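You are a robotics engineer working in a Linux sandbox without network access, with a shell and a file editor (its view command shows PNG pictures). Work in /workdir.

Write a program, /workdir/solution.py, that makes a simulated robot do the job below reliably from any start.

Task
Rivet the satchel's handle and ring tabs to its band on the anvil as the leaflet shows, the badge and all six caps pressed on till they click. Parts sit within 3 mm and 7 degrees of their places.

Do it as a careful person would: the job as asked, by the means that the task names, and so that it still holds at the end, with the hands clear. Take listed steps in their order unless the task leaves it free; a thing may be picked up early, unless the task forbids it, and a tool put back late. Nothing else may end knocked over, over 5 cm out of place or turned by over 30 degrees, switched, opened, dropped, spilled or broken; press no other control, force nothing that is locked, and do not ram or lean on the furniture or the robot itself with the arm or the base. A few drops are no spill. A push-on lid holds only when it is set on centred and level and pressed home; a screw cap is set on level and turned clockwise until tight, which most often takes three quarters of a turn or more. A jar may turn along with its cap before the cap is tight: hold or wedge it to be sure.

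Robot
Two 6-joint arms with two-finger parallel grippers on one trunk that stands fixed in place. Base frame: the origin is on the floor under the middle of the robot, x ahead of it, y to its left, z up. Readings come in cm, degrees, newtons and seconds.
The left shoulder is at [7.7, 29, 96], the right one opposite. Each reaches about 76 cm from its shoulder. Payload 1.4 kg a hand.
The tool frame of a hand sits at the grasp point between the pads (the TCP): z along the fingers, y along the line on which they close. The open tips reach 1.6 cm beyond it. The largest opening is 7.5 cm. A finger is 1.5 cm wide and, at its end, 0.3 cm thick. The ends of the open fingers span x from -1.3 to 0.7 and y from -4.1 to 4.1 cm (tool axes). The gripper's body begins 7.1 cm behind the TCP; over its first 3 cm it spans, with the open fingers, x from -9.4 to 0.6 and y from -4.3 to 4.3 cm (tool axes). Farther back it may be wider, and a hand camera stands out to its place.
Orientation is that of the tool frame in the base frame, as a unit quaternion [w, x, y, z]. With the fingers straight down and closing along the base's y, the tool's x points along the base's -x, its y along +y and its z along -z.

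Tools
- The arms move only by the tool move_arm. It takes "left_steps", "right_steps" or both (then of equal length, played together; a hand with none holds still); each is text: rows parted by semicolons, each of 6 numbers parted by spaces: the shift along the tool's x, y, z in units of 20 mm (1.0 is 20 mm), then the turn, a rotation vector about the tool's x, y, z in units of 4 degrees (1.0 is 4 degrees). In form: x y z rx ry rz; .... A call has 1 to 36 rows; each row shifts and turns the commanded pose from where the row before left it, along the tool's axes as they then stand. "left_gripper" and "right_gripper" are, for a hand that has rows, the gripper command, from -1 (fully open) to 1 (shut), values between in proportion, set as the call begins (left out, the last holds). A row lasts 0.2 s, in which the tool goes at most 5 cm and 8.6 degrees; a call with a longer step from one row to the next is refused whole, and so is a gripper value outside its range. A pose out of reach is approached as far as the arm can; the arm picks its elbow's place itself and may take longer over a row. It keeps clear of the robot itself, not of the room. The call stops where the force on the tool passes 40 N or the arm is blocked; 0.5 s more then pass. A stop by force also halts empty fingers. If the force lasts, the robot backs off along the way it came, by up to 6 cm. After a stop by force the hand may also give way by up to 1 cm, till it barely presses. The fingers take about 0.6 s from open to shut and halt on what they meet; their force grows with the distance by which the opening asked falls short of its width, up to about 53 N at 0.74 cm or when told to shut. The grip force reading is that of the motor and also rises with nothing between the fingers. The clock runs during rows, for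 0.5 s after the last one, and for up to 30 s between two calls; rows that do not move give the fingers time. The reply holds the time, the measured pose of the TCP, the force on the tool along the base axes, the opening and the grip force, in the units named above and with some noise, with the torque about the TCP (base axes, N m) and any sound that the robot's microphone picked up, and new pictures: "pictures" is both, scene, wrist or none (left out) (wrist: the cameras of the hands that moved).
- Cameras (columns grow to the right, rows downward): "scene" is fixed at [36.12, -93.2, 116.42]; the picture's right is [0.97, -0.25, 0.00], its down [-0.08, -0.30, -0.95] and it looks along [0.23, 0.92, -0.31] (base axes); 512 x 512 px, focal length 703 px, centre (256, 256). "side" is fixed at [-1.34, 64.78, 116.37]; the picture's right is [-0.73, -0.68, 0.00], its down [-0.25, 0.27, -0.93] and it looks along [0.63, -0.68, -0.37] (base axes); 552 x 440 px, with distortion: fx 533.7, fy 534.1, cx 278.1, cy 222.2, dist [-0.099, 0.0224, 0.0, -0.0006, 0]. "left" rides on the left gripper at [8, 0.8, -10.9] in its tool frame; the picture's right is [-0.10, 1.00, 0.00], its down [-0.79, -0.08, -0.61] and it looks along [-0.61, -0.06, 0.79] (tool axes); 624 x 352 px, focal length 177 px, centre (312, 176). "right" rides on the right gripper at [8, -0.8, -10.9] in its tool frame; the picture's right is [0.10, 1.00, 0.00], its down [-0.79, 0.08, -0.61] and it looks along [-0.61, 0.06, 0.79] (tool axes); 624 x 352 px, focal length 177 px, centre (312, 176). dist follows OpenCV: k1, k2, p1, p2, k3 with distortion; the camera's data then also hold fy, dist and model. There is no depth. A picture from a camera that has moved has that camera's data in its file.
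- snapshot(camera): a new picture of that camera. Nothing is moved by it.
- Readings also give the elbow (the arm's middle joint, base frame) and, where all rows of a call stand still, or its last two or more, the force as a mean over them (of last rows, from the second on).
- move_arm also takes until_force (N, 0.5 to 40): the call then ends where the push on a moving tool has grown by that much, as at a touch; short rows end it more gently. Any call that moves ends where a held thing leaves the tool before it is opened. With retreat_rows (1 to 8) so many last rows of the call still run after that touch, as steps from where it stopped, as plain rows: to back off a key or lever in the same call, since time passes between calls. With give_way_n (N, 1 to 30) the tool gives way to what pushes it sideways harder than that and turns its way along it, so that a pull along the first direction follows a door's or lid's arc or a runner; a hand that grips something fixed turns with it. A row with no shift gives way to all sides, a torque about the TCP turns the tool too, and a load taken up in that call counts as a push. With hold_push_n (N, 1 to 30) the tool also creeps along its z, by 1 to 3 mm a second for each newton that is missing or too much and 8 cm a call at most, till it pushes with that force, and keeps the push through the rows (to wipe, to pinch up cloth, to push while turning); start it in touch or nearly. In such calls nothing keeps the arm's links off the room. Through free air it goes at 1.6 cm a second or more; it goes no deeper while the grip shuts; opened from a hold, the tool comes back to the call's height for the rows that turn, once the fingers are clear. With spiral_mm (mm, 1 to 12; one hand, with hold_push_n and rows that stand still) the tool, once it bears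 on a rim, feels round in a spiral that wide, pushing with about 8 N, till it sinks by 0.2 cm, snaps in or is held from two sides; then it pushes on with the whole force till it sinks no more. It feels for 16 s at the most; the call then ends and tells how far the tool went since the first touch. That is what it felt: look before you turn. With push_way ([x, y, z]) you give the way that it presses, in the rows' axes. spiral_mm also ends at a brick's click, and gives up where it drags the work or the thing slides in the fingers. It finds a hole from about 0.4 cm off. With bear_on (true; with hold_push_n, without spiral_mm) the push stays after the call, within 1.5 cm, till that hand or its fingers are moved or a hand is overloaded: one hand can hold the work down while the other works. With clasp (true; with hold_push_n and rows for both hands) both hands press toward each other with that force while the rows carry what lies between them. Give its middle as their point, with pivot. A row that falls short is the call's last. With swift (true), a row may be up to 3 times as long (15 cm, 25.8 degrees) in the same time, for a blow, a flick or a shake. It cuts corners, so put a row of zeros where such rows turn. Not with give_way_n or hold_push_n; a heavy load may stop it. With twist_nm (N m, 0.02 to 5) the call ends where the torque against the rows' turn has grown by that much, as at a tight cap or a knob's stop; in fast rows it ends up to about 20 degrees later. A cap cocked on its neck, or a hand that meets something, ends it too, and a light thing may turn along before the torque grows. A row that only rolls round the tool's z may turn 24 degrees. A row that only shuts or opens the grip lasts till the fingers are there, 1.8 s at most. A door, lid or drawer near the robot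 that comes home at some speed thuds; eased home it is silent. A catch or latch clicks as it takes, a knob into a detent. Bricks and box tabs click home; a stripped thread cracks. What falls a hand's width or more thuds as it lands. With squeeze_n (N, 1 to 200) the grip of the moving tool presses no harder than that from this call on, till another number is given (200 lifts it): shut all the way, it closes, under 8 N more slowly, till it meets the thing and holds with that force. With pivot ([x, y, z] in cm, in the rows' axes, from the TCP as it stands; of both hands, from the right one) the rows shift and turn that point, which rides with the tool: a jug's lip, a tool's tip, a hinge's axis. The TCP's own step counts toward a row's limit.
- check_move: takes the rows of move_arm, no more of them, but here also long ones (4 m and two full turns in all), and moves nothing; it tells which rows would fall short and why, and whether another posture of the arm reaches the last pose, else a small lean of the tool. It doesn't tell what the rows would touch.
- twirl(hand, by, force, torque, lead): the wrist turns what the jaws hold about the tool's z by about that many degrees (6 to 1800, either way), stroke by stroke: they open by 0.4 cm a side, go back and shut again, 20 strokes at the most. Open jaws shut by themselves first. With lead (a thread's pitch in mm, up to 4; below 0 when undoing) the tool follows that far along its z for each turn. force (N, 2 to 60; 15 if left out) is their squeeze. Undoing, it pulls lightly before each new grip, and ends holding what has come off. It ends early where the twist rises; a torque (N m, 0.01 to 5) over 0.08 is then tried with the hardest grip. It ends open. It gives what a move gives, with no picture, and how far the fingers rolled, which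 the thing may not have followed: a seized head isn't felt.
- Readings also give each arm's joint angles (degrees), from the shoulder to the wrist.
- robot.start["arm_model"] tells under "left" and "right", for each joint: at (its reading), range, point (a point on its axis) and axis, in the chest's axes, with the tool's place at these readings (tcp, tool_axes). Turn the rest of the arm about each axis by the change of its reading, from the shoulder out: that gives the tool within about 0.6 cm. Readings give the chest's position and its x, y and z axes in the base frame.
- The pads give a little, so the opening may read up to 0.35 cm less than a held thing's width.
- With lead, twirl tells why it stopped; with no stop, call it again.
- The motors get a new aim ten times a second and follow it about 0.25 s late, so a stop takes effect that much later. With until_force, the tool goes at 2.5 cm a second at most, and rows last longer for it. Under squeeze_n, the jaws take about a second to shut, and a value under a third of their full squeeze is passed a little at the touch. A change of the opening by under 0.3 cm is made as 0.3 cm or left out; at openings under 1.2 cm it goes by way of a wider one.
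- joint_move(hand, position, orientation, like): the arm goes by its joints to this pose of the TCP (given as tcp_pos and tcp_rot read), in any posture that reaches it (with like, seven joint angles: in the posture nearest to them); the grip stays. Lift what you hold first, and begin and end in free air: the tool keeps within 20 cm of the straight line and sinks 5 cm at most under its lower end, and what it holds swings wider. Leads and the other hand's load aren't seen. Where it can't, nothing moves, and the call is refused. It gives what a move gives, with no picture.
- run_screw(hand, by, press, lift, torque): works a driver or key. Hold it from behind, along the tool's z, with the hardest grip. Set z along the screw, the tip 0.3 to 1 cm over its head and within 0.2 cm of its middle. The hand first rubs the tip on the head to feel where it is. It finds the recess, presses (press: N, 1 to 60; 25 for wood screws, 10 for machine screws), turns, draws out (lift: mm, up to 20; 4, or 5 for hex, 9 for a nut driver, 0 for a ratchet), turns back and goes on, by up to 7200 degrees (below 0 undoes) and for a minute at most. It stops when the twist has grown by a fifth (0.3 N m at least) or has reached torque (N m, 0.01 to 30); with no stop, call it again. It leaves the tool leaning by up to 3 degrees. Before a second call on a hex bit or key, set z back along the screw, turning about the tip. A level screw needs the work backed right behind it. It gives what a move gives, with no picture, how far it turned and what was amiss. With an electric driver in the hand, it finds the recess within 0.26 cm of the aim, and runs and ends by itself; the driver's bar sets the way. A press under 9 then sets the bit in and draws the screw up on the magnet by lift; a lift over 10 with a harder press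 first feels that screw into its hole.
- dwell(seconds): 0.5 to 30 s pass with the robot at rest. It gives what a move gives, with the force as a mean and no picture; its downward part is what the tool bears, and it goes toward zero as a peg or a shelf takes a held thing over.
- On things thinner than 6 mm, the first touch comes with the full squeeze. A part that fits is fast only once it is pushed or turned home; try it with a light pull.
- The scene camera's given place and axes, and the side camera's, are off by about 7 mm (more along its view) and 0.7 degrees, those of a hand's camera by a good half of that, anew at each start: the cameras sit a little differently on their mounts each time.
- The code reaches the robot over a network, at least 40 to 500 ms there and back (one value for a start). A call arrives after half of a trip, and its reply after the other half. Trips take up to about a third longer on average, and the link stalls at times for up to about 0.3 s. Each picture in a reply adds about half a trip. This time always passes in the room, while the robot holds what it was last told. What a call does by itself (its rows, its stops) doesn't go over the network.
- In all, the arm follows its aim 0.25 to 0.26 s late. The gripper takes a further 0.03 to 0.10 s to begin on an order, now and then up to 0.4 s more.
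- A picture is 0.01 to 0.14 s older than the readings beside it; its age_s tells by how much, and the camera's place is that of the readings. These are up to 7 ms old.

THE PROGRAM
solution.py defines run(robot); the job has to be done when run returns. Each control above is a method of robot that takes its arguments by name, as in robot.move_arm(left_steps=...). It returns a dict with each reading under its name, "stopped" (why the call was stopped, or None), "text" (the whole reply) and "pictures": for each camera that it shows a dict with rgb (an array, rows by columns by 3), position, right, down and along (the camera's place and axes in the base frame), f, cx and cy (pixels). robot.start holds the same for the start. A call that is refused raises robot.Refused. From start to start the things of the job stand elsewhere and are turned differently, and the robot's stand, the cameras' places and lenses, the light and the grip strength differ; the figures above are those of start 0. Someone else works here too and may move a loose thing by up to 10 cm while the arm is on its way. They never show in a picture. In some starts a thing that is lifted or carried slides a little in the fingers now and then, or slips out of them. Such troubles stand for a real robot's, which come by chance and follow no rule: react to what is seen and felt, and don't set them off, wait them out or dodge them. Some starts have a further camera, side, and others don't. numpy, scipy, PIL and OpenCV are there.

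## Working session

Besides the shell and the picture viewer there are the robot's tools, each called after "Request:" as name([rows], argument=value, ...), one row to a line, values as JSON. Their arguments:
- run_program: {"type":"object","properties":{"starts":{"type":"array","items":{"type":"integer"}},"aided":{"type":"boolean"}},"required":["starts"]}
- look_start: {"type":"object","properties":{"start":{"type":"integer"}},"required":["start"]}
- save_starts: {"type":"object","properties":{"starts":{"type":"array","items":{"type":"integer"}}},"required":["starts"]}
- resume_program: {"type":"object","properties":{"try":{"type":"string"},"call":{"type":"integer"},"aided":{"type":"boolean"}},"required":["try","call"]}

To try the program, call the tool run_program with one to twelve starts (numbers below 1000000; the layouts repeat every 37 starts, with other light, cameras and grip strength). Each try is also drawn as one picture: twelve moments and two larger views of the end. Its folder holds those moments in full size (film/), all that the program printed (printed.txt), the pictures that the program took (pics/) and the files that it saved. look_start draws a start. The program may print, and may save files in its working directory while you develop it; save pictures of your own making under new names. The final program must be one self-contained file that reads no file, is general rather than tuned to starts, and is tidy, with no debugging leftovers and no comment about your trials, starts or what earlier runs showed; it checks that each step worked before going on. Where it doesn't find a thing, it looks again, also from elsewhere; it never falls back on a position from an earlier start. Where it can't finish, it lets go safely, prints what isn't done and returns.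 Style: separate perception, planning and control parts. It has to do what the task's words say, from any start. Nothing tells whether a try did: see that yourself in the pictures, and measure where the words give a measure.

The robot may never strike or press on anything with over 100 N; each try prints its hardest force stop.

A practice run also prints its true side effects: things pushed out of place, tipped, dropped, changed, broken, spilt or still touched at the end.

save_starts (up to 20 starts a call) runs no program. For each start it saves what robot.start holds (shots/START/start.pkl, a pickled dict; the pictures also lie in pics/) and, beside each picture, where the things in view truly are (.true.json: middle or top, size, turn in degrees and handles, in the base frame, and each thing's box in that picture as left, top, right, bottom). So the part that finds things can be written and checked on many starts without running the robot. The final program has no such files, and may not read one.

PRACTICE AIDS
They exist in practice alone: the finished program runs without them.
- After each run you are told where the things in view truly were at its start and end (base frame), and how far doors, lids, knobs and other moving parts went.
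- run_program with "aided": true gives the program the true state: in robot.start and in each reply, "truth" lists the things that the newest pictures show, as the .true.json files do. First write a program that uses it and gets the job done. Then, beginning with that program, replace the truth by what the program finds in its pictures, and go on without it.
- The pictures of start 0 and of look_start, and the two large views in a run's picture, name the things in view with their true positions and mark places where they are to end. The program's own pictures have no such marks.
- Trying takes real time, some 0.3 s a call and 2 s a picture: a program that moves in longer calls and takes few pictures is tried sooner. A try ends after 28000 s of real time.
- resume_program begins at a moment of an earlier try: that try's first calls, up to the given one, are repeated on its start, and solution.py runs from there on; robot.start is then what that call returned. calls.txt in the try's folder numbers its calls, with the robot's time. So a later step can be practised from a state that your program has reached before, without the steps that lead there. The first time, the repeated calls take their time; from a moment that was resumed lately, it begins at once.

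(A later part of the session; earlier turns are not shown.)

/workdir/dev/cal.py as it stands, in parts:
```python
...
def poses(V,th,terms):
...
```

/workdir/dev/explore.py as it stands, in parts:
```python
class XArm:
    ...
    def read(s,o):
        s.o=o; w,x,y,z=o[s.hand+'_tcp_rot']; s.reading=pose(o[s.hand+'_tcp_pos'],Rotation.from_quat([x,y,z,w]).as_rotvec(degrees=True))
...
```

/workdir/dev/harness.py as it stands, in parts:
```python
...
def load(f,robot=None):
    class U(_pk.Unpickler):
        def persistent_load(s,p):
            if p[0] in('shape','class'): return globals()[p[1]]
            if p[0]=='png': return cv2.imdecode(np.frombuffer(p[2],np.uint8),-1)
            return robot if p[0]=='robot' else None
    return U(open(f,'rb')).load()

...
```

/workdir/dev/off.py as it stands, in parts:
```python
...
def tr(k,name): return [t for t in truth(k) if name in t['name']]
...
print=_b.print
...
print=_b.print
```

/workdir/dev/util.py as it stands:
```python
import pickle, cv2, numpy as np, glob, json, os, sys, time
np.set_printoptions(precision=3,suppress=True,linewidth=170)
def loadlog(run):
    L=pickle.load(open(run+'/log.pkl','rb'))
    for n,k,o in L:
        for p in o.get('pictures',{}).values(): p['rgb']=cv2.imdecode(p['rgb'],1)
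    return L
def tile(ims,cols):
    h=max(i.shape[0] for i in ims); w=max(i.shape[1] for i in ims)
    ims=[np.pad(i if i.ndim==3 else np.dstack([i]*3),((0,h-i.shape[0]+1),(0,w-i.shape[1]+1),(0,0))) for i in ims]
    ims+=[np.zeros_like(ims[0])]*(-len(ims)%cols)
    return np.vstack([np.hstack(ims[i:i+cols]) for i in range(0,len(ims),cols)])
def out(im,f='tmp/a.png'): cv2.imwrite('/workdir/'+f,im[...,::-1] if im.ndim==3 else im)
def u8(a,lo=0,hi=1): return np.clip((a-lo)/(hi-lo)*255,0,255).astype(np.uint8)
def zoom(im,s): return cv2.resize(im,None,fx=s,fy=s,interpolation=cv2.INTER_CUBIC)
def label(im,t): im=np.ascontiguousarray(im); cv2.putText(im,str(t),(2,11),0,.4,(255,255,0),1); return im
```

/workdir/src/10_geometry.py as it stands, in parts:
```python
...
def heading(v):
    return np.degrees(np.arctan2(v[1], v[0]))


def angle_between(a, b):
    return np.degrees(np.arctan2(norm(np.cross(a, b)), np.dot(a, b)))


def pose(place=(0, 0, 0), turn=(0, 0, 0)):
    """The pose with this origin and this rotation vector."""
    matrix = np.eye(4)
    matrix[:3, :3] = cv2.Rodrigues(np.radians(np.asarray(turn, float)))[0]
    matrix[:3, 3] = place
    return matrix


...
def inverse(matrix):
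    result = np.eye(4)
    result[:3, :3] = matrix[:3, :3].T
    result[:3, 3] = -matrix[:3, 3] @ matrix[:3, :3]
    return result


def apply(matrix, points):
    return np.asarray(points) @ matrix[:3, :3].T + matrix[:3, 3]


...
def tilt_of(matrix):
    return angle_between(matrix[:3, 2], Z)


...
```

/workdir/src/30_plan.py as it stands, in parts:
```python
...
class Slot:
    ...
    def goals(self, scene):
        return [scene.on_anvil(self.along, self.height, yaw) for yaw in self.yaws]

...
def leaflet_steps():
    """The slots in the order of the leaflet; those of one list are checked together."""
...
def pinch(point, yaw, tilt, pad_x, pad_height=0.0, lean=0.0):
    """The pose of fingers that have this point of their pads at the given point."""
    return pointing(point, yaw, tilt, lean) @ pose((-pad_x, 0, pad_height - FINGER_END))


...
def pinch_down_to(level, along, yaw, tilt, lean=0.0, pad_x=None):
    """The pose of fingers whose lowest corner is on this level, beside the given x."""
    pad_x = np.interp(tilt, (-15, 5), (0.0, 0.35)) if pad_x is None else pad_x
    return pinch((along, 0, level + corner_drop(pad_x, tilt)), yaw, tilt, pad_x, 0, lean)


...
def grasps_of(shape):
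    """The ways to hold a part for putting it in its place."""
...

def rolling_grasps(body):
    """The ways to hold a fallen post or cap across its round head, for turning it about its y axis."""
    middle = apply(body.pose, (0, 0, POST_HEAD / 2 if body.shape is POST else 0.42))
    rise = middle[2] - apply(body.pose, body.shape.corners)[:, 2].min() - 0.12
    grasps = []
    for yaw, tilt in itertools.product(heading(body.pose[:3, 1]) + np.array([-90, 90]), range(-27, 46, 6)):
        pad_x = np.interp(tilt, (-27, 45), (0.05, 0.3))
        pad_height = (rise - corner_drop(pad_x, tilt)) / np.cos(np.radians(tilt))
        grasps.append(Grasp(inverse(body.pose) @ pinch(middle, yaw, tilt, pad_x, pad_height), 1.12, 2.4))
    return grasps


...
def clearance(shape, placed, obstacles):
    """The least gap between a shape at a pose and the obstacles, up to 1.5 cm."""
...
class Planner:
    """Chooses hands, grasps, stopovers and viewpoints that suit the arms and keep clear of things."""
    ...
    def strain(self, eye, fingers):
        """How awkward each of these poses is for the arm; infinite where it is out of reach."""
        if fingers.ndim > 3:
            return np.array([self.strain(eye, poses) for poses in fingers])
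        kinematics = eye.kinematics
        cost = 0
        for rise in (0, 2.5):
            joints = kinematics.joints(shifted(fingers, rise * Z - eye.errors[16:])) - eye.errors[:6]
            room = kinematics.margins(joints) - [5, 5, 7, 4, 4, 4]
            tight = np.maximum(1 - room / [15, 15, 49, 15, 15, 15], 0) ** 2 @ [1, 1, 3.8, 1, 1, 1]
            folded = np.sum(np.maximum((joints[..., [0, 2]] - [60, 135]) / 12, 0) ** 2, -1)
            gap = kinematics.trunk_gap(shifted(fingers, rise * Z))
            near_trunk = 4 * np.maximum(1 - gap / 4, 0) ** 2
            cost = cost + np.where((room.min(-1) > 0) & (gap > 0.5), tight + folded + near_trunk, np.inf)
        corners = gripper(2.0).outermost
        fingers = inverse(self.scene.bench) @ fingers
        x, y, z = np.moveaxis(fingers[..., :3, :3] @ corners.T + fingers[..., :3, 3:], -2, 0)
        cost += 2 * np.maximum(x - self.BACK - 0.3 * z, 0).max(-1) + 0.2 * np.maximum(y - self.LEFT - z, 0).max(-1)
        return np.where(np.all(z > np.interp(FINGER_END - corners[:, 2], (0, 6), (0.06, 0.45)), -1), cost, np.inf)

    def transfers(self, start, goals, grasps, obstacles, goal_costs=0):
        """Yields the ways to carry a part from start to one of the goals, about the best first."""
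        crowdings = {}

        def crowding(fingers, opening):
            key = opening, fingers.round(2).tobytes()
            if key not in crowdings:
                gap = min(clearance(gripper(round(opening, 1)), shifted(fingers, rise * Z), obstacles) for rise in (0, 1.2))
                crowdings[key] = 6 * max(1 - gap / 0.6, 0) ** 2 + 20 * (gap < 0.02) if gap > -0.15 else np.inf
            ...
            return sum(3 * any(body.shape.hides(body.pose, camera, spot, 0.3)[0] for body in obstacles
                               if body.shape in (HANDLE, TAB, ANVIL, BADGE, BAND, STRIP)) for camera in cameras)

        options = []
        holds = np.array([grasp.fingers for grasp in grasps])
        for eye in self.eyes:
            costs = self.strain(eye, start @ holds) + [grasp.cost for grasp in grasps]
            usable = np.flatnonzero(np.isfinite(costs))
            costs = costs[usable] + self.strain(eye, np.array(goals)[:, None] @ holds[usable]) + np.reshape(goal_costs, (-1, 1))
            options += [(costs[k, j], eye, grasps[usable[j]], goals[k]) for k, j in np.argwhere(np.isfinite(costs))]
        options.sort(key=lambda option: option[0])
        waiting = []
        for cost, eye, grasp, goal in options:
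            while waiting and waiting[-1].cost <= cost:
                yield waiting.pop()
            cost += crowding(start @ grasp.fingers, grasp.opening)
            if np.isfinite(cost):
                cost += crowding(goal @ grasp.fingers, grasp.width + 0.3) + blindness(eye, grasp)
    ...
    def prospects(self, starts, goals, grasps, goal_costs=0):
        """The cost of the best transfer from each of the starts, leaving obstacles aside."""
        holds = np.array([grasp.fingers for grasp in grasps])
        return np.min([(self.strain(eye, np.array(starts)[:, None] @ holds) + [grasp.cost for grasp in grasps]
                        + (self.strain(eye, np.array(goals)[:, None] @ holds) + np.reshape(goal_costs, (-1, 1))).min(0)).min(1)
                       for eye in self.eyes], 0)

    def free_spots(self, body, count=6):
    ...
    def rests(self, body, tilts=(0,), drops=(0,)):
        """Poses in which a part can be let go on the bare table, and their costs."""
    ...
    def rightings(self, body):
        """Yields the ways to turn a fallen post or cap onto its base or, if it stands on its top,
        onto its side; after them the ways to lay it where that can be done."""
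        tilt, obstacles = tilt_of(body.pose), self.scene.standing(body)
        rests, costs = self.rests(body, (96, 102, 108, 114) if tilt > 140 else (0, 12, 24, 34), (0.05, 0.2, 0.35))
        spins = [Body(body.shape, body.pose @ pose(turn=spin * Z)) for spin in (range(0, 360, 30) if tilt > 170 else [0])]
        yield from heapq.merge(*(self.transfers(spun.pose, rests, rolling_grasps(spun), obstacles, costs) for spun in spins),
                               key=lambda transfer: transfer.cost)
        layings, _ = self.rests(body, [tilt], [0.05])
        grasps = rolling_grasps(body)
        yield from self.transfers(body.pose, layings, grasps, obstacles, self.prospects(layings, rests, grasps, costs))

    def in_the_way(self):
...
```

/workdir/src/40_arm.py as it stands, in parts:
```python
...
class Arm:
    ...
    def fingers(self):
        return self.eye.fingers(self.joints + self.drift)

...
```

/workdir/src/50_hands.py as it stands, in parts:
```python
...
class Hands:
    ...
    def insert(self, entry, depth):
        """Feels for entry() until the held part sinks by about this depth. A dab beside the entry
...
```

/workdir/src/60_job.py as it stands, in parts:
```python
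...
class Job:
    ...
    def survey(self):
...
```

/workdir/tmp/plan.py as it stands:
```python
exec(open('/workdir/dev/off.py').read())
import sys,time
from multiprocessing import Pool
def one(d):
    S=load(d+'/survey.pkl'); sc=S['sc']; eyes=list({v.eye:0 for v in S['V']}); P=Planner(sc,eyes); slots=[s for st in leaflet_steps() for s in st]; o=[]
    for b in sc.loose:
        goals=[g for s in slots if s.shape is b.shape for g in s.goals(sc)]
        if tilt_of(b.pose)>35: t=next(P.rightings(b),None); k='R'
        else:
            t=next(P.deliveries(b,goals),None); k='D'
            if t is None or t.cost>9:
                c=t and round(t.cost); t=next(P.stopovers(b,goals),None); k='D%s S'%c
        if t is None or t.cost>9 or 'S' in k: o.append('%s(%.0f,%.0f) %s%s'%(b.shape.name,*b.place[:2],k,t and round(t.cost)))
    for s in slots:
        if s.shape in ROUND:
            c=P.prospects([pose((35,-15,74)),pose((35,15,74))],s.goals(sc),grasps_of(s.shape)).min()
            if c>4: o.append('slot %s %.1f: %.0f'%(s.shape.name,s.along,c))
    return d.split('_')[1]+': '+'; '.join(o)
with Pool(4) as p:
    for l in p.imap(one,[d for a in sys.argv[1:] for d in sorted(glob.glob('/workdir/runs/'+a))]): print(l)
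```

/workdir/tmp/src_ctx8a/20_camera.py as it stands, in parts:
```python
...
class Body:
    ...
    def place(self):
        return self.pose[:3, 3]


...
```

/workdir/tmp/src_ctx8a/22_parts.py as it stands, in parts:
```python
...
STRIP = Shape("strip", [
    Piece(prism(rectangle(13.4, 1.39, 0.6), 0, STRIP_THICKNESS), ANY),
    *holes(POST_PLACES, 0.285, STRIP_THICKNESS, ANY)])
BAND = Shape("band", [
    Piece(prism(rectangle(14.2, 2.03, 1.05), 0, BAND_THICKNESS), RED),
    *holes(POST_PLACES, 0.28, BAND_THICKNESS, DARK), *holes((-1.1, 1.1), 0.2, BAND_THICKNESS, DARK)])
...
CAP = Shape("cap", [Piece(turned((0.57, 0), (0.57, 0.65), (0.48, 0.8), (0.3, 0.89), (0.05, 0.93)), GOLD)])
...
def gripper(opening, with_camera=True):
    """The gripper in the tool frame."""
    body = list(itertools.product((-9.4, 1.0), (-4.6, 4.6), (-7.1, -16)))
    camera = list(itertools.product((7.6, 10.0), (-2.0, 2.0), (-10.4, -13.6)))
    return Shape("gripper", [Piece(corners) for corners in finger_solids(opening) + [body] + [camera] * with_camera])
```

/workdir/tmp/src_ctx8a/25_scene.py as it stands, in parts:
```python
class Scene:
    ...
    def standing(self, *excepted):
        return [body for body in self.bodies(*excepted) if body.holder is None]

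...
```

```bash
cd /workdir && cat src/22_parts.py src/24_scene.py src/25_scene.py src/26_survey.py; cat mk.sh dev/off.py dev/sum.py
```

```text
# The things of the job, each with its origin in the middle of its underside.
POST_PLACES = np.array([-12.1, -9.6, -7.5, 7.5, 9.6, 12.1])  # along the anvil
ANVIL_PLATE, ANVIL_TOP, BLOCK_TOP, RACK_TOP, STAND_TOP = 0.8, 2.6, 1.2, 2.0, 1.4
DIMPLE_DEPTH, POST_HEAD, POST_LENGTH, PIN_LENGTH = 0.2, 0.15, 1.55, 0.3
STRIP_THICKNESS, BAND_THICKNESS, FOOT_THICKNESS = 0.15, 0.3, 0.35
RING = 1.58  # from a tab's hole, which is its origin, to its ring

ANVIL = Shape("anvil", [
    Piece(prism(rectangle(14.87, 3.19, 0.1), 0, 0.6), DARK),
    Piece(prism(rectangle(14.09, 1.12), 0.6, 2.5)),
    Piece(prism(rectangle(14.09, 1.12, 0.15), 2.5), LIGHT, solid=False),
    *(Piece(prism(circle(0.36, x, y), 0.9), LIGHT, solid=False) for x in (-13.6, 13.6) for y in (-2.2, 2.2))])
BLOCK = Shape("rivet block", [Piece(prism(rectangle(6, 8, 0.2), 0, BLOCK_TOP), RED)])
RACK = Shape("rack", [
    Piece(prism(rectangle(8.9, 6.5), 0, 0.55), RED),
    *(Piece(prism(rectangle(0.45, 6.2) + (x, 0), 0.55, RACK_TOP), ANY) for x in (-5.55, 5.55))])
STAND = Shape("badge stand", [
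    Piece(prism(rectangle(2.41, 1.81), 0, 0.37), RED), Piece(prism(rectangle(0.6, 0.5), 0.37, STAND_TOP))])
STRIP = Shape("strip", [
    Piece(prism(rectangle(13.4, 1.39, 0.6), 0, STRIP_THICKNESS), ANY),
    *holes(POST_PLACES, 0.285, STRIP_THICKNESS, ANY)])
BAND = Shape("band", [
    Piece(prism(rectangle(14.2, 2.03, 1.05), 0, BAND_THICKNESS), RED),
    *holes(POST_PLACES, 0.28, BAND_THICKNESS, DARK), *holes((-1.1, 1.1), 0.2, BAND_THICKNESS, DARK)])
BADGE = Shape("badge", [
    Piece(np.vstack([prism(circle(1, count=24) * (1.98, 0.89), 0, 0.38), prism(circle(1, count=24) * (1.7, 0.7), 0.55)])),
    Piece(prism(circle(1, count=4) * (1.33, 0.525), 0.56), DARK, solid=False),
    *(Piece(prism(circle(0.12, x, count=6), -PIN_LENGTH, 0)) for x in (-1.1, 1.1))])
POST = Shape("post", [
    Piece(turned((0.53, 0), (0.53, POST_HEAD)), GOLD),
    Piece(turned((0.18, 0.05), (0.18, 1.36), (0.11, POST_LENGTH)), GOLD)])
CAP = Shape("cap", [Piece(turned((0.57, 0), (0.57, 0.65), (0.48, 0.8), (0.3, 0.89), (0.05, 0.93)), GOLD)])
ROUND = (POST, CAP)


def handle_pieces():
    run = np.linspace(-1, 1, 15)
    swell = np.cos(run * np.pi / 2)
    path = np.c_[6.26 * run + 0.49 * np.sin(run * np.pi), 4.46 * swell]
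    feet = [Piece(prism(rectangle(2.49, 1.17, 0.6) + (x, 0), 0, FOOT_THICKNESS), DARK) for x in (-8.09, 8.09)]
    return [*feet, *holes(POST_PLACES[1:5], 0.28, FOOT_THICKNESS, ANY), *tube(path, 0.475 + 0.385 * swell, DARK)]


def tab_pieces():
    bow = np.radians(np.linspace(0, 180, 9))
    path = np.vstack([(1.33, 0.41), np.c_[1.33 * np.cos(bow), 1.53 + 1.3 * np.sin(bow)], (-1.33, 0.41)])
    ring = [Piece(apply(pose(RING * X, 90 * Z), piece.corners), GOLD) for piece in tube(path, [0.17] * 11, GOLD)]
    roll = Piece(apply(pose((RING, 0, 0.43), 90 * X), prism(circle(0.43), -1, 1)), DARK)
    plate = Piece(prism(rectangle(1.26, 1.0, 0.4) + (0.34, 0), 0, FOOT_THICKNESS), DARK)
    return [plate, *holes([0], 0.28, FOOT_THICKNESS, ANY), roll, *ring]


HANDLE, TAB = Shape("handle", handle_pieces()), Shape("ring tab", tab_pieces())


@functools.cache
def gripper(opening, with_camera=True):
    """The gripper in the tool frame."""
    body = list(itertools.product((-9.4, 1.0), (-4.6, 4.6), (-7.1, -16)))
    camera = list(itertools.product((7.6, 10.0), (-2.0, 2.0), (-10.4, -13.6)))
    return Shape("gripper", [Piece(corners) for corners in finger_solids(opening) + [body] + [camera] * with_camera])


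def fit_fingers(eye, views):
    """Finds where the fingers are in the camera's axes, from their dark outlines."""
    fingers = Body(None, np.eye(4), [0.4] * 3 + [0.25] * 3)
    fingers.holder = eye
    for reach in (10, 6, 3, 2, 1.5):
        sightings = []
        for view in views:
            view.clear = np.ones_like(view.clear)
            fingers.shape = Shape("fingers", [Piece(solid, DARK) for solid in finger_solids(view.opening)[:4]])
            sightings.append(trace(view, fingers, reach))
            sightings[-1].noise = np.where(sightings[-1].points[:, 2] > -3, sightings[-1].noise, np.inf)
        adjust(sightings, [fingers], tolerance=reach / 2.5)
    eye.grip = eye.grip @ fingers.pose
    for view in views:
        view.update()
        view.balance()


class Scene:
    """What is known to be where: fixtures, loose parts, and the parts already in their places."""

    def __init__(self):
        self.anvil = None
        self.fixtures, self.loose, self.placed = [], [], []
        self.hints = []  # places where a missing part may be

    @property
    def bench(self):
        """The frame of the table: under the anvil's middle, x away from the front edge, y along the anvil."""
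        return self.anvil.pose @ pose(turn=-90 * Z)

    def bodies(self, *excepted):
        return [body for body in self.fixtures + self.loose + self.placed if body not in excepted]

    def standing(self, *excepted):
        return [body for body in self.bodies(*excepted) if body.holder is None]

    def supports(self):
        """The things on which a small part may lie."""
        return [self.anvil] + [body for body in self.standing() if body.shape in (BLOCK, RACK, STRIP, BAND)]

    def top(self):
        return max(apply(body.pose, body.shape.corners)[:, 2].max() for body in self.standing())

    def count(self, *shapes):
        return sum(body.shape in shapes for body in self.loose + self.placed)

    def forget(self, body):
        for bodies in (self.loose, self.placed):
            if body in bodies:
                bodies.remove(body)

    def on_anvil(self, along=0.0, height=0.0, yaw=0.0):
        return self.anvil.pose @ pose((along, 0, ANVIL_TOP + height), yaw * Z)


class Watch:
    """The views of one approach, fitted together with everything that they show."""

    def __init__(self, scene, unsure=()):
        self.scene, self.views, self.sightings = scene, [], []
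        self.free = scene.standing(scene.anvil, *unsure)
        for body in self.free:
            body.expect((0.12, 0.12, 0, 0, 0, 0 if body.shape in ROUND else 0.4))

    def add(self, view):
        blockers = self.scene.bodies()
        shown = [self.scene.anvil] + [
            body for body in self.free if body.holder is None and (
                body.shape.radius > 5 or view.shows(body.place) and view.scale(body.place) > 5.5)]
        self.views.append(view)
        for reach in (3, 2, 1.5):
            fresh = [trace(view, body, reach, blockers) for body in shown]
            fresh = [s for s in fresh if np.isfinite(s.noise).sum() > max(0.4 * len(s.points), 2)]
            shown = [sighting.body for sighting in fresh]
            seen = [body for body in self.free if any(s.body is body for s in self.sightings + fresh)]
            adjust(self.sightings + fresh, seen, self.views, tolerance=reach / 2.5)
        self.sightings += fresh
        for body in seen:
            if body not in self.scene.placed:
                body.pose = body.guess
        return view


FLAT = (1, 1, 0, 0, 0, 4)  # the spread of a thing that stands on a known level

# How many there are of each of the larger parts, and the levels on which to look for them.
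LARGE_PARTS = {BAND: (1, (RACK_TOP, 0)), STRIP: (1, (RACK_TOP, 0)), HANDLE: (1, (0,)),
               BADGE: (1, (STAND_TOP, 0)), TAB: (2, (0, BLOCK_TOP))}
HOLDERS = {BAND: RACK, STRIP: RACK, BADGE: STAND, TAB: BLOCK}

# The least sum of pattern score and outline match at which a thing counts as found.
MERITS = {ANVIL: 1.0, BLOCK: 1.2, BAND: 1.3, STRIP: 1.1, HANDLE: 1.0, BADGE: 1.3, TAB: 1.1}


def find_large(plan, shape, levels, scene):
    """The thing of this shape that the plan shows best, besides the known ones; None if there is none."""
    known = [body for body in scene.loose + scene.placed if body.holder is None]
    stands = [body for body in scene.fixtures if body.shape is HOLDERS.get(shape)]
    for level in levels:
        merits = {}
        for score, guess in plan.search(shape, level, 3, known, stands * (level > 0)):
            if score > 0.2:
                body = Body(shape, guess, FLAT)
                merits[body] = score + refine(body, plan.views, scene.bodies(), (4, 3, 2))
        print('  cand', shape.name, level, [(b.place[:2].round(), round(float(m), 2)) for b, m in merits.items()])  #D
        if merits and max(merits.values()) > MERITS[shape]:
            return max(merits, key=merits.get)
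        scene.hints += [body.place for body in merits if merits[body] > MERITS[shape] - 0.15]
    return None


def find_stand(body, views, scene):
    """Adds the rack or stand on which a part was found, if it is not known yet."""
    shape, height, sides = {BADGE: (STAND, STAND_TOP, [0]), BAND: (RACK, RACK_TOP, [-3.25, 3.25])}[body.shape]
    if body.place[2] > TABLE + 1 and all(other.shape is not shape for other in scene.fixtures):
        stands = [Body(shape, body.pose @ pose((0, side, -height)), FLAT) for side in sides]
        scene.fixtures.append(max(stands, key=lambda stand: refine(stand, views, scene.bodies(), (4, 3, 2))))


def find_missing_parts(scene, plan):
    for shape, (count, levels) in LARGE_PARTS.items():
        for _ in range(count - scene.count(shape)):
            for body in filter(None, [find_large(plan, shape, levels, scene)]):
                scene.loose.append(body)
                if shape in (BADGE, BAND):
                    find_stand(body, plan.views, scene)


def find_missing_rivets(scene, views):
    missing = 2 * len(POST_PLACES) - scene.count(*ROUND)
    if missing > 0:
        known = [body for body in scene.standing() if body.shape in ROUND]
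        blockers = [body for body in scene.standing() if body.shape not in ROUND]
        scene.loose += find_rivets(views, scene.supports(), blockers, known)[:missing]


def calibrate_on(bodies, views, blockers, reaches, marks=(), spots=()):
    """Fits the eyes' errors, the views and the bodies together."""
    eyes = list({view.eye: 0 for view in views})
    for reach in reaches:
        outlines = [trace(view, body, reach, blockers, noise=1) for view in views for body in bodies
                    if body.shape.radius > 5 or view.shows(body.place) and view.scale(body.place) > 6]
        adjust([*spots, *outlines], [*bodies, *marks], views, eyes, tolerance=reach / 3)


def read_scene(views):
    """Calibrates the eyes on the views of a first survey, and finds the larger things on the table."""
    scene = Scene()
    for eye in {view.eye: 0 for view in views}:
        fit_fingers(eye, [view for view in views if view.eye is eye])
    marks, spots = calibrate_on_spots(views)
    scene.anvil = find_large(Plan(views, pose(TABLE * Z), (), 0.25, (22, -36), (76, 42)), ANVIL, [0], scene)
    if scene.anvil is None:
        raise Trouble("the anvil is not to be seen")
    scene.fixtures.append(scene.anvil)
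    for view in views:
        view.eye.bench = scene.bench
        view.balance()
    calibrate_on([scene.anvil], views, [], (3, 2, 1.5), marks, spots)
    plan = Plan(views, scene.bench, [scene.anvil])
    scene.fixtures += filter(None, [find_large(plan, BLOCK, [0], scene)])
    find_missing_parts(scene, plan)
    calibrate_on([body for body in scene.bodies() if body.shape.radius > 5 and body.shape is not RACK],
                 views, scene.bodies(), (2, 1.5), marks, spots)
    for body in scene.loose:
        refine(body, views, scene.bodies(), (2, 1.5))
    return scene


def recalibrate(scene, views):
    """Improves the eyes' errors with everything that has been found since the first survey."""
    bodies = [body for body in scene.bodies() if body.shape not in (RACK, STAND) and tilt_of(body.pose) < 5]
    for body in bodies:
        body.expect((1, 1, 0, 0, 0, 0 if body.shape in ROUND else 4))
    calibrate_on(bodies, views, scene.bodies(), (2, 1.5))


def is_gone(body, views, scene):
    """Whether the views show that a loose part is not where it is thought to be."""
    middle, others = apply(body.pose, body.shape.middle), scene.standing(body)
    seeing = [view for view in best_views(views, middle, others, 4) if view.scale(middle) > 6]
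    if not seeing:
        return False
    if body.shape in ROUND:
        return reidentify(body, seeing, others)[0] < 0.45
    return refind(body, seeing, others) < 0.5


def take_stock(scene, views):
    """Forgets the loose parts that the views show to be gone, and looks for all that are missing."""
    scene.hints = []
    if not views:
        return
    print('gone', [(b.shape.name, b.place) for b in scene.loose if is_gone(b, views, scene)])  #D
    scene.loose = [body for body in scene.loose if not is_gone(body, views, scene)]
    find_missing_parts(scene, Plan(views, scene.bench, [scene.anvil, *scene.placed]))
    find_missing_rivets(scene, views)


# How far a part that was put in its place may be from there: across, up and tilted.
LEEWAY = {POST: (0.25, 0.3, 7), CAP: (0.25, 0.2, 14), BADGE: (0.16, 0.2, 12), TAB: (0.25, 0.25, 6),
          STRIP: (0.3, 0.3, 5), BAND: (0.3, 0.3, 5), HANDLE: (0.3, 0.3, 5)}
YAW_LEEWAY = 4.5


def measure(body, home, views, blockers):
    """Fits the pose of a part that should be at home; tells whether it is there at all."""
    tilt = {POST: 15, CAP: 10, BADGE: 10, TAB: 5}.get(body.shape, 3)
    spread = (0.3, 0.3, 0.1 if body.shape is POST else 0.3, tilt, tilt, 0 if body.shape in ROUND else tilt)
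    match = refine_from([shifted(home, height * Z) for height in (0, 0.5, 1.0)], body, views, blockers, spread, 0.6)
    body.match = match  #D
    return match > 0.4


def sits_well(body, home, ends):
    """Whether a part is near enough to its home, also at these ends of it."""
    across, up, tilt = LEEWAY[body.shape]
    misses = apply(body.pose, ends) - apply(home, ends)
    return (norm(misses[:, :2]).max() < across and misses[:, 2].max() < up and tilt_of(body.pose) < tilt
            and (body.shape in ROUND or abs(twist_between(home, body.pose)[5]) < YAW_LEEWAY))


def measure_level(body, home, views, blockers):
    """Fits the pose of a part that is known to have the height and tilt of its home; returns the match."""
    body.pose = levelled(body.pose, home)
    body.expect((0.2, 0.2, 0, 0, 0, 0 if body.shape in ROUND else 2))
    return refine(body, views, blockers, (2, 1.5))
#!/bin/sh
cd /workdir; cat src/*.py dev/harness.py dev/dbg.py "$@" > solution.py; python3 -m py_compile solution.py
python3 dev/lint.py solution.py
import sys; sys.path.insert(0,'/workdir/dev')
from util import *
for f in sorted(glob.glob('/workdir/src/*.py')): exec(compile(open(f).read(),f,'exec'))
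def getviews(run):
    L=loadlog(run); st=L[0][2]; eyes={h:Eye(h,st) for h in('left','right')}
    V=[View(eyes[h],o) for n,k,o in L[1:] for h in o.get('pictures',{}) if h in eyes]
    return L,eyes,V
def truth(k):
    T={}
    for f in glob.glob('/workdir/shots/%d/pics/*.true.json'%(k%37)):
        for t in json.load(open(f))['things']: T[(t['name'],tuple(t['centre']))]=t
    return list(T.values())
def rect(v,T,ea,eb,res,ch=None):
    A,B=np.meshgrid(np.arange(ea[0],ea[1],res)+res/2,np.arange(eb[1],eb[0],-res)-res/2)
    uv=v.project(apply(T,np.dstack([A,B,0*A])))
    return sample(v.raw if ch is None else channel(v.raw/v.white,ch),uv,cv2.INTER_CUBIC),sample(v.clear,uv,cv2.INTER_NEAREST)
S9=[0,1,2,3,4,5,8,14,17,22,28,35]
def draw(v,bodies,s=3,box=None,blockers=(),found=True,reach=2):
    im=zoom(v.raw,s).copy(); U=[]
    for b in bodies:
        for look,P,uv,n in outline_samples(v,b,blockers):
            U.append(uv)
            for p in uv: cv2.circle(im,tuple(((p+.5)*s-.5).round().astype(int)),0 if s<6 else 1,(255,0,0),-1)
    if box is not None:
        if np.isscalar(box):
            c=np.vstack(U).mean(0) if U else v.project(outer_frame(v,bodies[0])[:3,3]); c=np.clip(c,box,[624-box,352-box]); box=(c[0]-box,c[1]-box,c[0]+box,c[1]+box)
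        x0,y0,x1,y1=[int(a)*s for a in box]; im=im[y0:y1,x0:x1]
    return im
def calib(V):
    eyes=list({v.eye:0 for v in V})
    marks,S=calibrate_on_spots(V); A=Body(ANVIL,Plan(V,.25,(22,-36),(72,42)).search(*PATTERNS[ANVIL])[0][1],(1,1,.0,0,0,2))
    for r in (4,3): adjust([trace(v,A,r) for v in V],[A],tolerance=r/2)
    for r in (3,2,1.5,1.5):
        T=[trace(v,A,r,noise=1) for v in V]; adjust(S+T,[A]+marks,V,eyes,tolerance=r/3)
    return A,marks,S,T
def facing(v,o,ext,res,ch=None):
    d=unit(o-v.camera[:3,3]); a=unit(np.cross(d,Z)); b=np.cross(a,d)
    return rect(v,frame(o,a,b,-d),(-ext,ext),(-ext,ext),res,ch)[0]
def nearest(V,p,k):
    return sorted([v for v in V if v.shows(p+np.array([[1,1,0],[-1,-1,0],[1,-1,1],[-1,1,1]])*.7).all()],key=lambda v:-v.scale(p))[:k]
def loadC(k):
    C=pickle.load(open('/workdir/tmp/C.pkl','rb'))[k]; L,eyes,V=getviews('/workdir/runs/010_start%d'%k)
    for h in eyes: eyes[h].errors=C['errors'][h]; eyes[h].grip=C['grip'][h]
    for v,s in zip(V,C['slack']): v.slack=s; v.update()
    return eyes,V,Body(ANVIL,C['anvil'],(1,1,0,0,0,2))
def tr(k,name): return [t for t in truth(k) if name in t['name']]
def blend(V,F,ea,eb,res,power=6,top=None):
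    A,B=np.meshgrid(np.arange(ea[0],ea[1],res)+res/2,np.arange(eb[1],eb[0],-res)-res/2); P=apply(F,np.dstack([A,B,0*A])); tot=wt=0
    for v in V:
        uv=v.project(P); d=v.camera[:3,3]-P; w=sample(cv2.erode(v.clear,np.ones((5,5))),uv,cv2.INTER_NEAREST)*(v.scale(P)/10*np.clip(unit(d)@F[:3,2],0,1))**power*(((P-v.camera[:3,3])@v.camera[:3,2])>2)
        tot=tot+w[...,None]*sample(v.raw,uv,cv2.INTER_CUBIC)/v.white; wt=wt+w
    return tot/np.maximum(wt,1e-12)[...,None]
def ticks(im,ea,eb,res):
    im=np.ascontiguousarray(im)
    for a in range(int(np.ceil(ea[0])),int(ea[1])+1):
        x=int((a-ea[0])/res); cv2.line(im,(x,0),(x,6 if a%5 else 14),(255,255,0))
    for b in range(int(np.ceil(eb[0])),int(eb[1])+1):
        y=int((eb[1]-b)/res); cv2.line(im,(0,y),(6 if b else 14,y),(255,255,0))
    return im
SHAPES={s.name:s for s in (ANVIL,STRIP,BAND,RACK,HANDLE,TAB,BADGE,STAND,POST,CAP,BLOCK)}
def loadB(k):
    eyes,V,A=loadC(k); C=pickle.load(open('/workdir/tmp/C.pkl','rb'))[k]
    return eyes,V,[Body(SHAPES[n],p,s) for n,p,s in C['bodies']]
def infront(v,b,sc=5): return b.shape.radius>5 or (v.shows(b.place) and v.scale(b.place)>sc and (b.place-v.camera[:3,3])@v.camera[:3,2]>3)
exec(open('/workdir/dev/harness.py').read())
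print=_b.print
exec(open('/workdir/dev/dbg.py').read())
print=_b.print
import sys,glob,re,collections
for d in sorted(glob.glob('/workdir/runs/%s_start*'%sys.argv[1]),key=lambda d:int(d.split('start')[1])):
    try: L=open(d+'/dev.txt').read().split('\n')
    except Exception: print(d,'no log'); continue
    done=[l for l in L if l.startswith('STEP DONE')]
    dabs=' '.join(l.split()[1][0]+l.split()[-1] for l in L if 'DABS' in l)
    snaps=' '.join(('' if 'HELD' in l else 'tip')+l.split()[1][0]+('' if l.split()[2]=='True' else 'NO')+l.split()[3] for l in L if l.strip().startswith('SNAP'))
    print('==',d.split('_')[1],'steps',len(done),done[-1][done[-1].index('call'):] if done else '','| relays',sum(l.startswith('RELAY') for l in L),'lost',sum(l.startswith('LOST') for l in L),'refused',sum('  refused' in l for l in L),'| dabs',dabs,'| snaps',snaps)
    T=[l[8:].replace(' is not where it should be',' astray').replace(' call ','@')[:60] for l in L if l.startswith('TROUBLE')]
    if T: print('   ','; '.join(T))
    for l in L:
        if l.startswith(('Stopped','TRAVEL')) or 'Error' in l: print('   ',l[:200])
```

```bash
cd /workdir && cp -r src tmp/src_ctx9a && cat > tmp/e1.py <<'EOF'
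import sys; sys.path.insert(0,'/workdir/dev'); from sub import sub
sub('30','''        if fingers.ndim > 3:
            return np.array([self.strain(eye, poses) for poses in fingers])''','''        if fingers.ndim > 3:
            return np.reshape([self.strain(eye, poses) for poses in fingers], fingers.shape[:2])''')
sub('30','''            costs = costs[usable] + self.strain(eye, np.array(goals)[:, None] @ holds[usable]) + np.reshape(goal_costs, (-1, 1))
''','''            costs = costs[usable] + self.strains(eye, goals, holds[usable], goal_costs)
''')
sub('30','''        return np.min([(self.strain(eye, np.array(starts)[:, None] @ holds) + [grasp.cost for grasp in grasps]
                        + (self.strain(eye, np.array(goals)[:, None] @ holds) + np.reshape(goal_costs, (-1, 1))).min(0)).min(1)
                       for eye in self.eyes], 0)
''','''        return np.min([(self.strains(eye, starts, holds) + [grasp.cost for grasp in grasps]
                        + self.strains(eye, goals, holds, goal_costs).min(0, initial=np.inf)).min(1)
                       for eye in self.eyes], 0)
''')
sub('30','''        if fingers.ndim > 3:
            return np.reshape([self.strain(eye, poses) for poses in fingers], fingers.shape[:2])
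''','')
sub('30','''    def transfers(self, start, goals''','''    def strains(self, eye, places, holds, place_costs=0):
        """The strain of each hold on a part at each of these poses."""
        strains = np.reshape([self.strain(eye, place @ holds) for place in places], (len(places), len(holds)))
        return strains + np.reshape(place_costs, (-1, 1))

    def transfers(self, start, goals''')
sub('30','''def rolling_grasps(body):
    """The ways to hold a fallen post or cap across its round head, for turning it about its y axis."""''','''def fallen_grasps(body, turns=(-90, 90)):
    """The ways to hold a fallen post or cap by its head; unless other turns are given, across the
    head, for turning it about its y axis."""''')
sub('30','''heading(body.pose[:3, 1]) + np.array([-90, 90]), range(-27, 46, 6)):
        pad_x = np.interp(tilt, (-27, 45), (0.05, 0.3))''','''heading(body.pose[:3, 1]) + np.array(turns), range(-27, 52, 6)):
        pad_x = np.interp(tilt, (-27, 45), (0.05, 0.3))''')
sub('30','''pinch(middle, yaw, tilt, pad_x, pad_height), 1.12, 2.4))''','''pinch(middle, yaw, tilt, pad_x, pad_height), 1.12, 2.4))''')
sub('30','''rests, rolling_grasps(spun), obstacles''','''rests, fallen_grasps(spun), obstacles''')
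sub('30','''        grasps = rolling_grasps(body)
        yield from self.transfers(body.pose, layings, grasps, obstacles, self.prospects(layings, rests, grasps, costs))
''','''        grasps = fallen_grasps(body, (-90, 90, 0, 180) if body.shape is CAP else (-90, 90, -70, 70, -110, 110))
        prospects = self.prospects(layings, rests, fallen_grasps(body), costs)
        yield from self.transfers(body.pose, layings, grasps, obstacles, prospects)
''')
EOF
python3 tmp/e1.py && grep -n "rolling_grasps" src/*.py; sed -i 's/Pool(4)/Pool(2)/' tmp/plan.py; time python3 tmp/plan.py '040_start*'
```

```text
start0: cap(68,-25) RNone
start1: 
start13: post(31,-19) D12 S12
start16: 
start2: 
start25: band(67,19) DNone SNone; strip(72,24) DNone SNone
start3: 
start31: 
start4: 
start5: 
start8: 
start9: cap(51,16) RNone
real	3m5.110s
user	4m39.419s
sys	0m0.231s
```

```bash
cd /workdir && cat > tmp/p2.py <<'EOF'
exec(open('/workdir/dev/off.py').read())
for d in ('040_start0','040_start9','040_start25'):
    S=load('/workdir/runs/'+d+'/survey.pkl'); sc=S['sc']; eyes=list({v.eye:0 for v in S['V']}); P=Planner(sc,eyes); slots=[s for st in leaflet_steps() for s in st]
    print(d, 'anvil', sc.anvil.place, heading(sc.anvil.pose[:3,0]), [(b.shape.name,b.place.round(1),round(heading(b.pose[:3,0]))) for b in sc.fixtures])
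    for b in sc.loose:
        if tilt_of(b.pose)>35:
            print(b.shape.name,b.place,tilt_of(b.pose),'axis',heading(b.pose[:3,2]),'y',b.pose[:3,1],'bench',apply(inverse(sc.bench),b.place))
            G=fallen_grasps(b,(-90,90,0,180)); H=np.array([g.fingers for g in G])
            for e in eyes: print(e.hand,P.strain(e,b.pose@H).reshape(4,-1).round(0))
            print([round(clearance(gripper(2.4),b.pose@h,sc.standing(b)),1) for h in H])
        if b.shape in (BAND,STRIP) and '25' in d:
            G=grasps_of(b.shape); H=np.array([g.fingers for g in G]); goals=[g for s in slots if s.shape is b.shape for g in s.goals(sc)]
            print(b.shape.name,b.place,heading(b.pose[:3,0]),len(P.rests(b)[0]))
            for e in eyes:
                c=P.strain(e,b.pose@H); print(e.hand,np.isfinite(c).sum(),c.min(),P.prospects([b.pose],goals,G))
                for k in np.argsort(c)[:4]: print('  ',c[k],G[k].point_in_part,angle_between(G[k].fingers[:3,2],-Z),clearance(gripper(round(G[k].opening,1)),b.pose@H[k],sc.standing(b)))
EOF
python3 tmp/p2.py
```

```text
040_start0 anvil [51.75 -1.74 74.  ] 89.79132249894498 [('anvil', array([51.7, -1.7, 74. ]), 90), ('rivet block', array([ 46.2, -26.5,  74. ]), 90), ('rack', array([53.3, 25.8, 74. ]), 10), ('badge stand', array([39.2,  2.3, 74. ]), 56)]
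cap [47.41  7.36 74.6 ] 90.00000000188659 axis -1.7174970976280537 y [ 0.03  1.   -0.  ] bench [-4.37  9.08  0.6 ]
right [[inf inf inf inf inf inf inf inf inf  2.  1.  0.  0.  0.]
 [inf inf inf inf inf inf inf inf inf inf inf inf inf inf]
 [inf inf inf inf inf inf inf inf inf  3.  1.  0.  0.  0.]
 [inf inf inf inf inf inf inf inf inf inf inf inf inf inf]]
left [[inf inf inf inf  4.  1.  0.  0.  0.  0.  0.  0.  0.  0.]
 [inf inf inf inf inf inf inf inf inf inf inf inf inf inf]
 [ 0.  0.  0.  0.  1.  1.  2. inf inf inf inf inf inf inf]
 [inf inf  6.  2.  1.  0.  0.  0.  0.  0.  0.  0.  0.  0.]]
[np.float64(-0.9), np.float64(-0.7), np.float64(-0.4), np.float64(-0.2), np.float64(-0.1), np.float64(-0.2), np.float64(-0.1), np.float64(-0.1), np.float64(-0.0), np.float64(0.1), np.float64(0.1), np.float64(0.2), np.float64(0.2), np.float64(0.3), np.float64(-0.2), np.float64(0.0), np.float64(0.1), np.float64(0.1), np.float64(0.1), np.float64(0.2), np.float64(0.2), np.float64(0.2), np.float64(0.2), np.float64(0.2), np.float64(0.2), np.float64(0.1), np.float64(0.1), np.float64(-0.1), np.float64(-0.3), np.float64(-0.3), np.float64(-0.3), np.float64(-0.3), np.float64(-0.2), np.float64(-0.2), np.float64(-0.3), np.float64(-0.3), np.float64(-0.3), np.float64(-0.3), np.float64(-0.3), np.float64(-0.3), np.float64(-0.3), np.float64(-0.3), np.float64(-0.3), np.float64(-0.3), np.float64(-0.3), np.float64(-0.3), np.float64(-0.2), np.float64(-0.2), np.float64(-0.3), np.float64(-0.3), np.float64(-0.3), np.float64(-0.3), np.float64(-0.3), np.float64(-0.3), np.float64(-0.3), np.float64(-1.0)]
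cap [ 67.8  -25.07  74.48] 90.00000001058879 axis 5.5168002778289384 y [-0.1  1.   0. ] bench [ 16.14 -23.28   0.48]
right [[inf inf inf inf inf inf inf inf inf inf inf inf inf inf]
 [inf inf inf inf inf inf inf inf inf inf inf inf inf inf]
 [inf inf inf inf inf inf inf inf inf inf inf inf inf inf]
 [inf inf inf inf inf inf inf inf inf inf inf inf inf inf]]
left [[inf inf inf inf inf inf inf inf inf inf inf inf inf inf]
 [inf inf inf inf inf inf inf inf inf inf inf inf inf inf]
 [inf inf inf inf inf inf inf inf inf inf inf inf inf inf]
 [inf inf inf inf inf inf inf inf inf inf inf inf inf inf]]
[1.5, 1.5, 1.5, 1.5, 1.5, 1.5, 1.5, 1.5, 1.5, 1.5, 1.5, 1.5, np.float64(0.7), np.float64(-0.6), np.float64(0.4), 1.5, 1.5, 1.5, 1.5, 1.5, 1.5, 1.5, 1.5, 1.5, 1.5, 1.5, 1.5, 1.5, np.float64(0.7), np.float64(1.3), 1.5, 1.5, 1.5, 1.5, 1.5, 1.5, 1.5, 1.5, 1.5, 1.5, 1.5, 1.5, 1.5, 1.5, 1.5, 1.5, 1.5, 1.5, 1.5, 1.5, 1.5, 1.5, 1.5, 1.5, 1.5, np.float64(1.2)]
post [ 55.15 -25.16  74.57] 106.00000000558472 axis -2.2772825786201283 y [0.04 1.   0.  ] bench [  3.49 -23.41   0.57]
right [[inf inf inf inf inf inf  1.  0.  0.  0.  0.  0.  0.  0.]
 [inf inf inf inf inf inf inf inf inf inf inf inf inf inf]
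 [inf inf  6.  3.  2.  1.  1.  1.  1.  1.  1.  1.  1.  1.]
 [ 1.  1.  1.  1.  1.  1.  1.  1.  2.  3.  7. inf inf inf]]
left [[inf inf inf inf inf inf inf inf inf inf inf inf inf inf]
 [inf inf inf inf inf inf inf inf inf inf inf inf inf inf]
 [inf inf inf inf inf inf inf inf inf inf inf inf inf inf]
 [inf inf inf inf inf inf inf inf inf inf inf inf inf inf]]
[np.float64(0.3), np.float64(0.3), np.float64(0.3), np.float64(0.3), np.float64(0.3), np.float64(0.3), np.float64(0.3), np.float64(0.2), np.float64(0.2), np.float64(0.1), np.float64(-0.0), np.float64(-0.1), np.float64(-0.1), np.float64(-0.6), np.float64(-0.6), np.float64(-0.5), np.float64(-0.4), np.float64(-0.3), np.float64(-0.3), np.float64(-0.3), np.float64(-0.2), np.float64(-0.1), np.float64(-0.0), np.float64(0.0), np.float64(0.1), np.float64(0.2), np.float64(0.2), np.float64(0.3), np.float64(-0.6), np.float64(-0.5), np.float64(-0.5), np.float64(-0.5), np.float64(-0.5), np.float64(-0.5), np.float64(-0.5), np.float64(-0.5), np.float64(-0.5), np.float64(-0.5), np.float64(-0.6), np.float64(-0.6), np.float64(-0.6), np.float64(-0.5), np.float64(-0.6), np.float64(-0.6), np.float64(-0.6), np.float64(-0.5), np.float64(-0.6), np.float64(-0.5), np.float64(-0.5), np.float64(-0.5), np.float64(-0.5), np.float64(-0.5), np.float64(-0.6), np.float64(-0.6), np.float64(-0.6), np.float64(-0.5)]
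040_start9 anvil [46.98  9.29 74.  ] 90.38890053140982 [('anvil', array([47. ,  9.3, 74. ]), 90), ('rivet block', array([ 41.7, -15.5,  74. ]), 90), ('rack', array([40.5, 37.4, 74. ]), 7), ('badge stand', array([38.4, 10.6, 74. ]), 63)]
cap [51.05 16.28 74.47] 90.00000001119733 axis 71.97882154203131 y [-0.95  0.31 -0.  ] bench [4.12 6.96 0.47]
right [[inf inf inf inf inf inf inf inf inf inf inf inf inf inf]
 [inf inf inf inf inf inf inf inf inf inf inf inf inf inf]
 [inf inf inf inf inf inf inf inf inf inf inf inf inf inf]
 [inf inf inf inf inf inf inf inf inf inf inf inf inf inf]]
left [[inf inf inf inf inf inf inf inf inf inf inf inf inf inf]
 [inf inf inf inf inf inf inf inf inf inf inf inf inf inf]
 [inf inf inf inf inf inf inf inf inf inf inf inf inf inf]
 [inf inf inf inf inf inf inf inf inf inf inf inf inf inf]]
[np.float64(-0.2), np.float64(-0.3), np.float64(-0.3), np.float64(-0.2), np.float64(-0.2), np.float64(-0.3), np.float64(-0.3), np.float64(-0.3), np.float64(-0.3), np.float64(-0.3), np.float64(-0.3), np.float64(-0.3), np.float64(-0.6), np.float64(-1.2), np.float64(-0.9), np.float64(-0.4), np.float64(-0.3), np.float64(-0.2), np.float64(-0.2), np.float64(-0.3), np.float64(-0.2), np.float64(-0.3), np.float64(-0.3), np.float64(-0.3), np.float64(-0.3), np.float64(-0.3), np.float64(-0.2), np.float64(-0.2), np.float64(-0.9), np.float64(-0.8), np.float64(-0.5), np.float64(-0.3), np.float64(-0.2), np.float64(-0.2), np.float64(-0.1), np.float64(-0.1), np.float64(-0.1), np.float64(-0.0), np.float64(0.0), np.float64(-0.1), np.float64(-0.6), np.float64(-0.8), np.float64(-0.9), np.float64(-0.8), np.float64(-0.5), np.float64(-0.6), np.float64(-0.6), np.float64(-0.4), np.float64(0.0), np.float64(0.0), np.float64(0.0), np.float64(0.0), np.float64(0.0), np.float64(-0.0), np.float64(-0.1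), np.float64(-0.3)]
040_start25 anvil [57.6  -3.19 74.  ] 44.6716054080219 [('anvil', array([57.6, -3.2, 74. ]), 45), ('rivet block', array([ 36.1, -16.6,  74. ]), 45), ('rack', array([69.1, 21.9, 74. ]), -44), ('badge stand', array([48.4, -2.3, 74. ]), 39)]
band [66.74 19.49 76.03] -44.19161453042326 0
right 0 inf [inf]
   inf [-11.     0.    -0.32] 15.000000000000002 1.3601982338504512
   inf [-11.     0.    -0.53] 16.518906789959576 0.9361929771122472
   inf [-11.     0.    -0.53] 16.518906789959576 0.9305990396503301
   inf [-11.     0.    -0.74] 20.407935814790708 0.6327789937983368
left 401 0.0 [inf]
   0.0 [-4.78 -0.03 -0.13] 50.3574245313847 -0.1723639850144867
   0.0 [-8.68 -0.04 -0.58] 28.431545660322286 0.08614915336877682
   0.0 [-9.68 -0.04 -0.58] 28.431545660322286 0.3863165240568207
   0.0 [-4.78  0.03 -0.13] 50.3574245313847 -0.39710095988971794
strip [71.54 24.4  75.95] -44.215526841530966 0
right 0 inf [inf]
   inf [-11.     0.    -0.32] 15.000000000000002 1.2783978385196206
   inf [-11.     0.    -0.53] 16.518906789959576 0.9262548581029619
   inf [-11.     0.    -0.53] 16.518906789959576 0.926254728869847
   inf [-11.     0.    -0.74] 20.407935814790708 0.6669559412301087
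left 179 0.0 [inf]
   0.0 [-7.78 -0.06 -0.34] 51.41360022870429 -0.03494297608188224
   0.0 [-7.78 -0.03 -0.13] 50.3574245313847 0.45361588965313326
   0.0 [-6.78 -0.06 -0.34] 51.41360022870429 -0.03494297529020973
   0.0 [-6.78 -0.03 -0.13] 50.3574245313847 0.45361589044482
```

```bash
cd /workdir && cat > tmp/p3.py <<'EOF'
exec(open('/workdir/dev/off.py').read())
for d in ('040_start25',):
    S=load('/workdir/runs/'+d+'/survey.pkl'); sc=S['sc']; eyes=list({v.eye:0 for v in S['V']}); P=Planner(sc,eyes); slots=[s for st in leaflet_steps() for s in st]
    print([(b.shape.name,b.place.round(0)) for b in sc.loose])
    for b in sc.loose:
        if b.shape in (BAND,STRIP):
            goals=[g for s in slots if s.shape is b.shape for g in s.goals(sc)]
            e=[e for e in eyes if e.hand=='left'][0]
            for lean in (0,7,14,20,25,30,35,-7,-14,-20,-25,-30,-35):
                K=[(yaw,tilt,along) for yaw in (0,180) for tilt in range(-30,54,5) for along in np.arange(-12,12.1)]
                H=np.array([pinch_down_to(-0.45-0.03*abs(lean),a,y,t,lean) for y,t,a in K])
                c1=P.strain(e,b.pose@H); c2=P.strains(e,goals,H); c=c1+c2.min(0); k=c.argmin()
                print(b.shape.name,lean,np.isfinite(c1).sum(),np.isfinite(c2).sum(),np.isfinite(c).sum(),[(K[k],round(c[k],1)) for k in np.argsort(c)[:3] if np.isfinite(c[k])])
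for k in (0,9):
    print(k,[(t['centre'],t['tilt'],t['yaw']) for t in tr(k,'cap')])
EOF
python3 tmp/p3.py; ls shots/25/pics
```

```text
[('band', array([67., 19., 76.])), ('strip', array([72., 24., 76.])), ('handle', array([43.,  7., 74.])), ('badge', array([48., -2., 75.])), ('ring tab', array([56.,  8., 74.])), ('ring tab', array([64., -9., 74.])), ('cap', array([41., -7., 74.])), ('cap', array([ 57., -28.,  74.])), ('cap', array([ 50., -33.,  74.])), ('cap', array([ 61., -14.,  74.])), ('cap', array([ 54., -21.,  74.])), ('cap', array([33., -4., 74.])), ('post', array([ 49., -23.,  74.])), ('post', array([65., -2., 74.])), ('post', array([ 44., -25.,  74.])), ('post', array([ 55., -25.,  74.])), ('post', array([51.,  2., 74.]))]
band 0 87 0 0 []
band 7 68 0 0 []
band 14 49 0 0 []
band 20 35 362 23 [((0, 45, np.float64(-6.0)), np.float64(5.8)), ((0, 50, np.float64(-3.0)), np.float64(5.8)), ((0, 45, np.float64(-7.0)), np.float64(5.9))]
band 25 24 534 24 [((0, 50, np.float64(-7.0)), np.float64(2.7)), ((0, 50, np.float64(-6.0)), np.float64(2.8)), ((0, 50, np.float64(-8.0)), np.float64(2.8))]
band 30 6 630 6 [((0, 45, np.float64(-12.0)), np.float64(2.1)), ((0, 45, np.float64(-11.0)), np.float64(2.4)), ((0, 45, np.float64(-10.0)), np.float64(2.9))]
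band 35 0 688 0 []
band -7 110 0 0 []
band -14 129 0 0 []
band -20 149 324 0 []
band -25 163 550 16 [((0, 15, np.float64(-3.0)), np.float64(8.5)), ((0, 20, np.float64(-1.0)), np.float64(8.7)), ((0, 10, np.float64(-5.0)), np.float64(8.8))]
band -30 114 564 28 [((0, 20, np.float64(-2.0)), np.float64(3.5)), ((0, 20, np.float64(-1.0)), np.float64(3.6)), ((0, 25, np.float64(0.0)), np.float64(3.8))]
band -35 0 568 0 []
strip 0 38 0 0 []
strip 7 21 0 0 []
strip 14 9 0 0 []
strip 20 2 364 0 []
strip 25 0 536 0 []
strip 30 0 630 0 []
strip 35 0 688 0 []
strip -7 58 0 0 []
strip -14 79 0 0 []
strip -20 97 326 0 []
strip -25 114 552 0 []
strip -30 0 564 0 []
strip -35 0 568 0 []
0 [([69.0, -24.1, 74.5], 0, -178.0), ([48.4, 8.0, 74.6], 90, -87.0), ([33.7, -24.8, 74.5], 0, -141.0), ([47.6, 2.9, 74.5], 0, 72.0), ([61.2, -6.9, 74.5], 0, -24.0)]
9 [([60.9, 2.4, 74.5], 0, -132.0), ([41.0, 16.7, 74.5], 0, -15.0), ([53.7, -6.0, 74.5], 0, 3.0), ([51.8, 16.3, 74.5], 0, -40.0), ([31.9, 12.2, 74.5], 0, 161.0)]
000_left.json
000_left.png
000_left.true.json
000_right.json
000_right.png
000_right.true.json
000_scene.json
000_scene.png
000_scene.true.json
000_side.json
000_side.png
000_side.true.json
```

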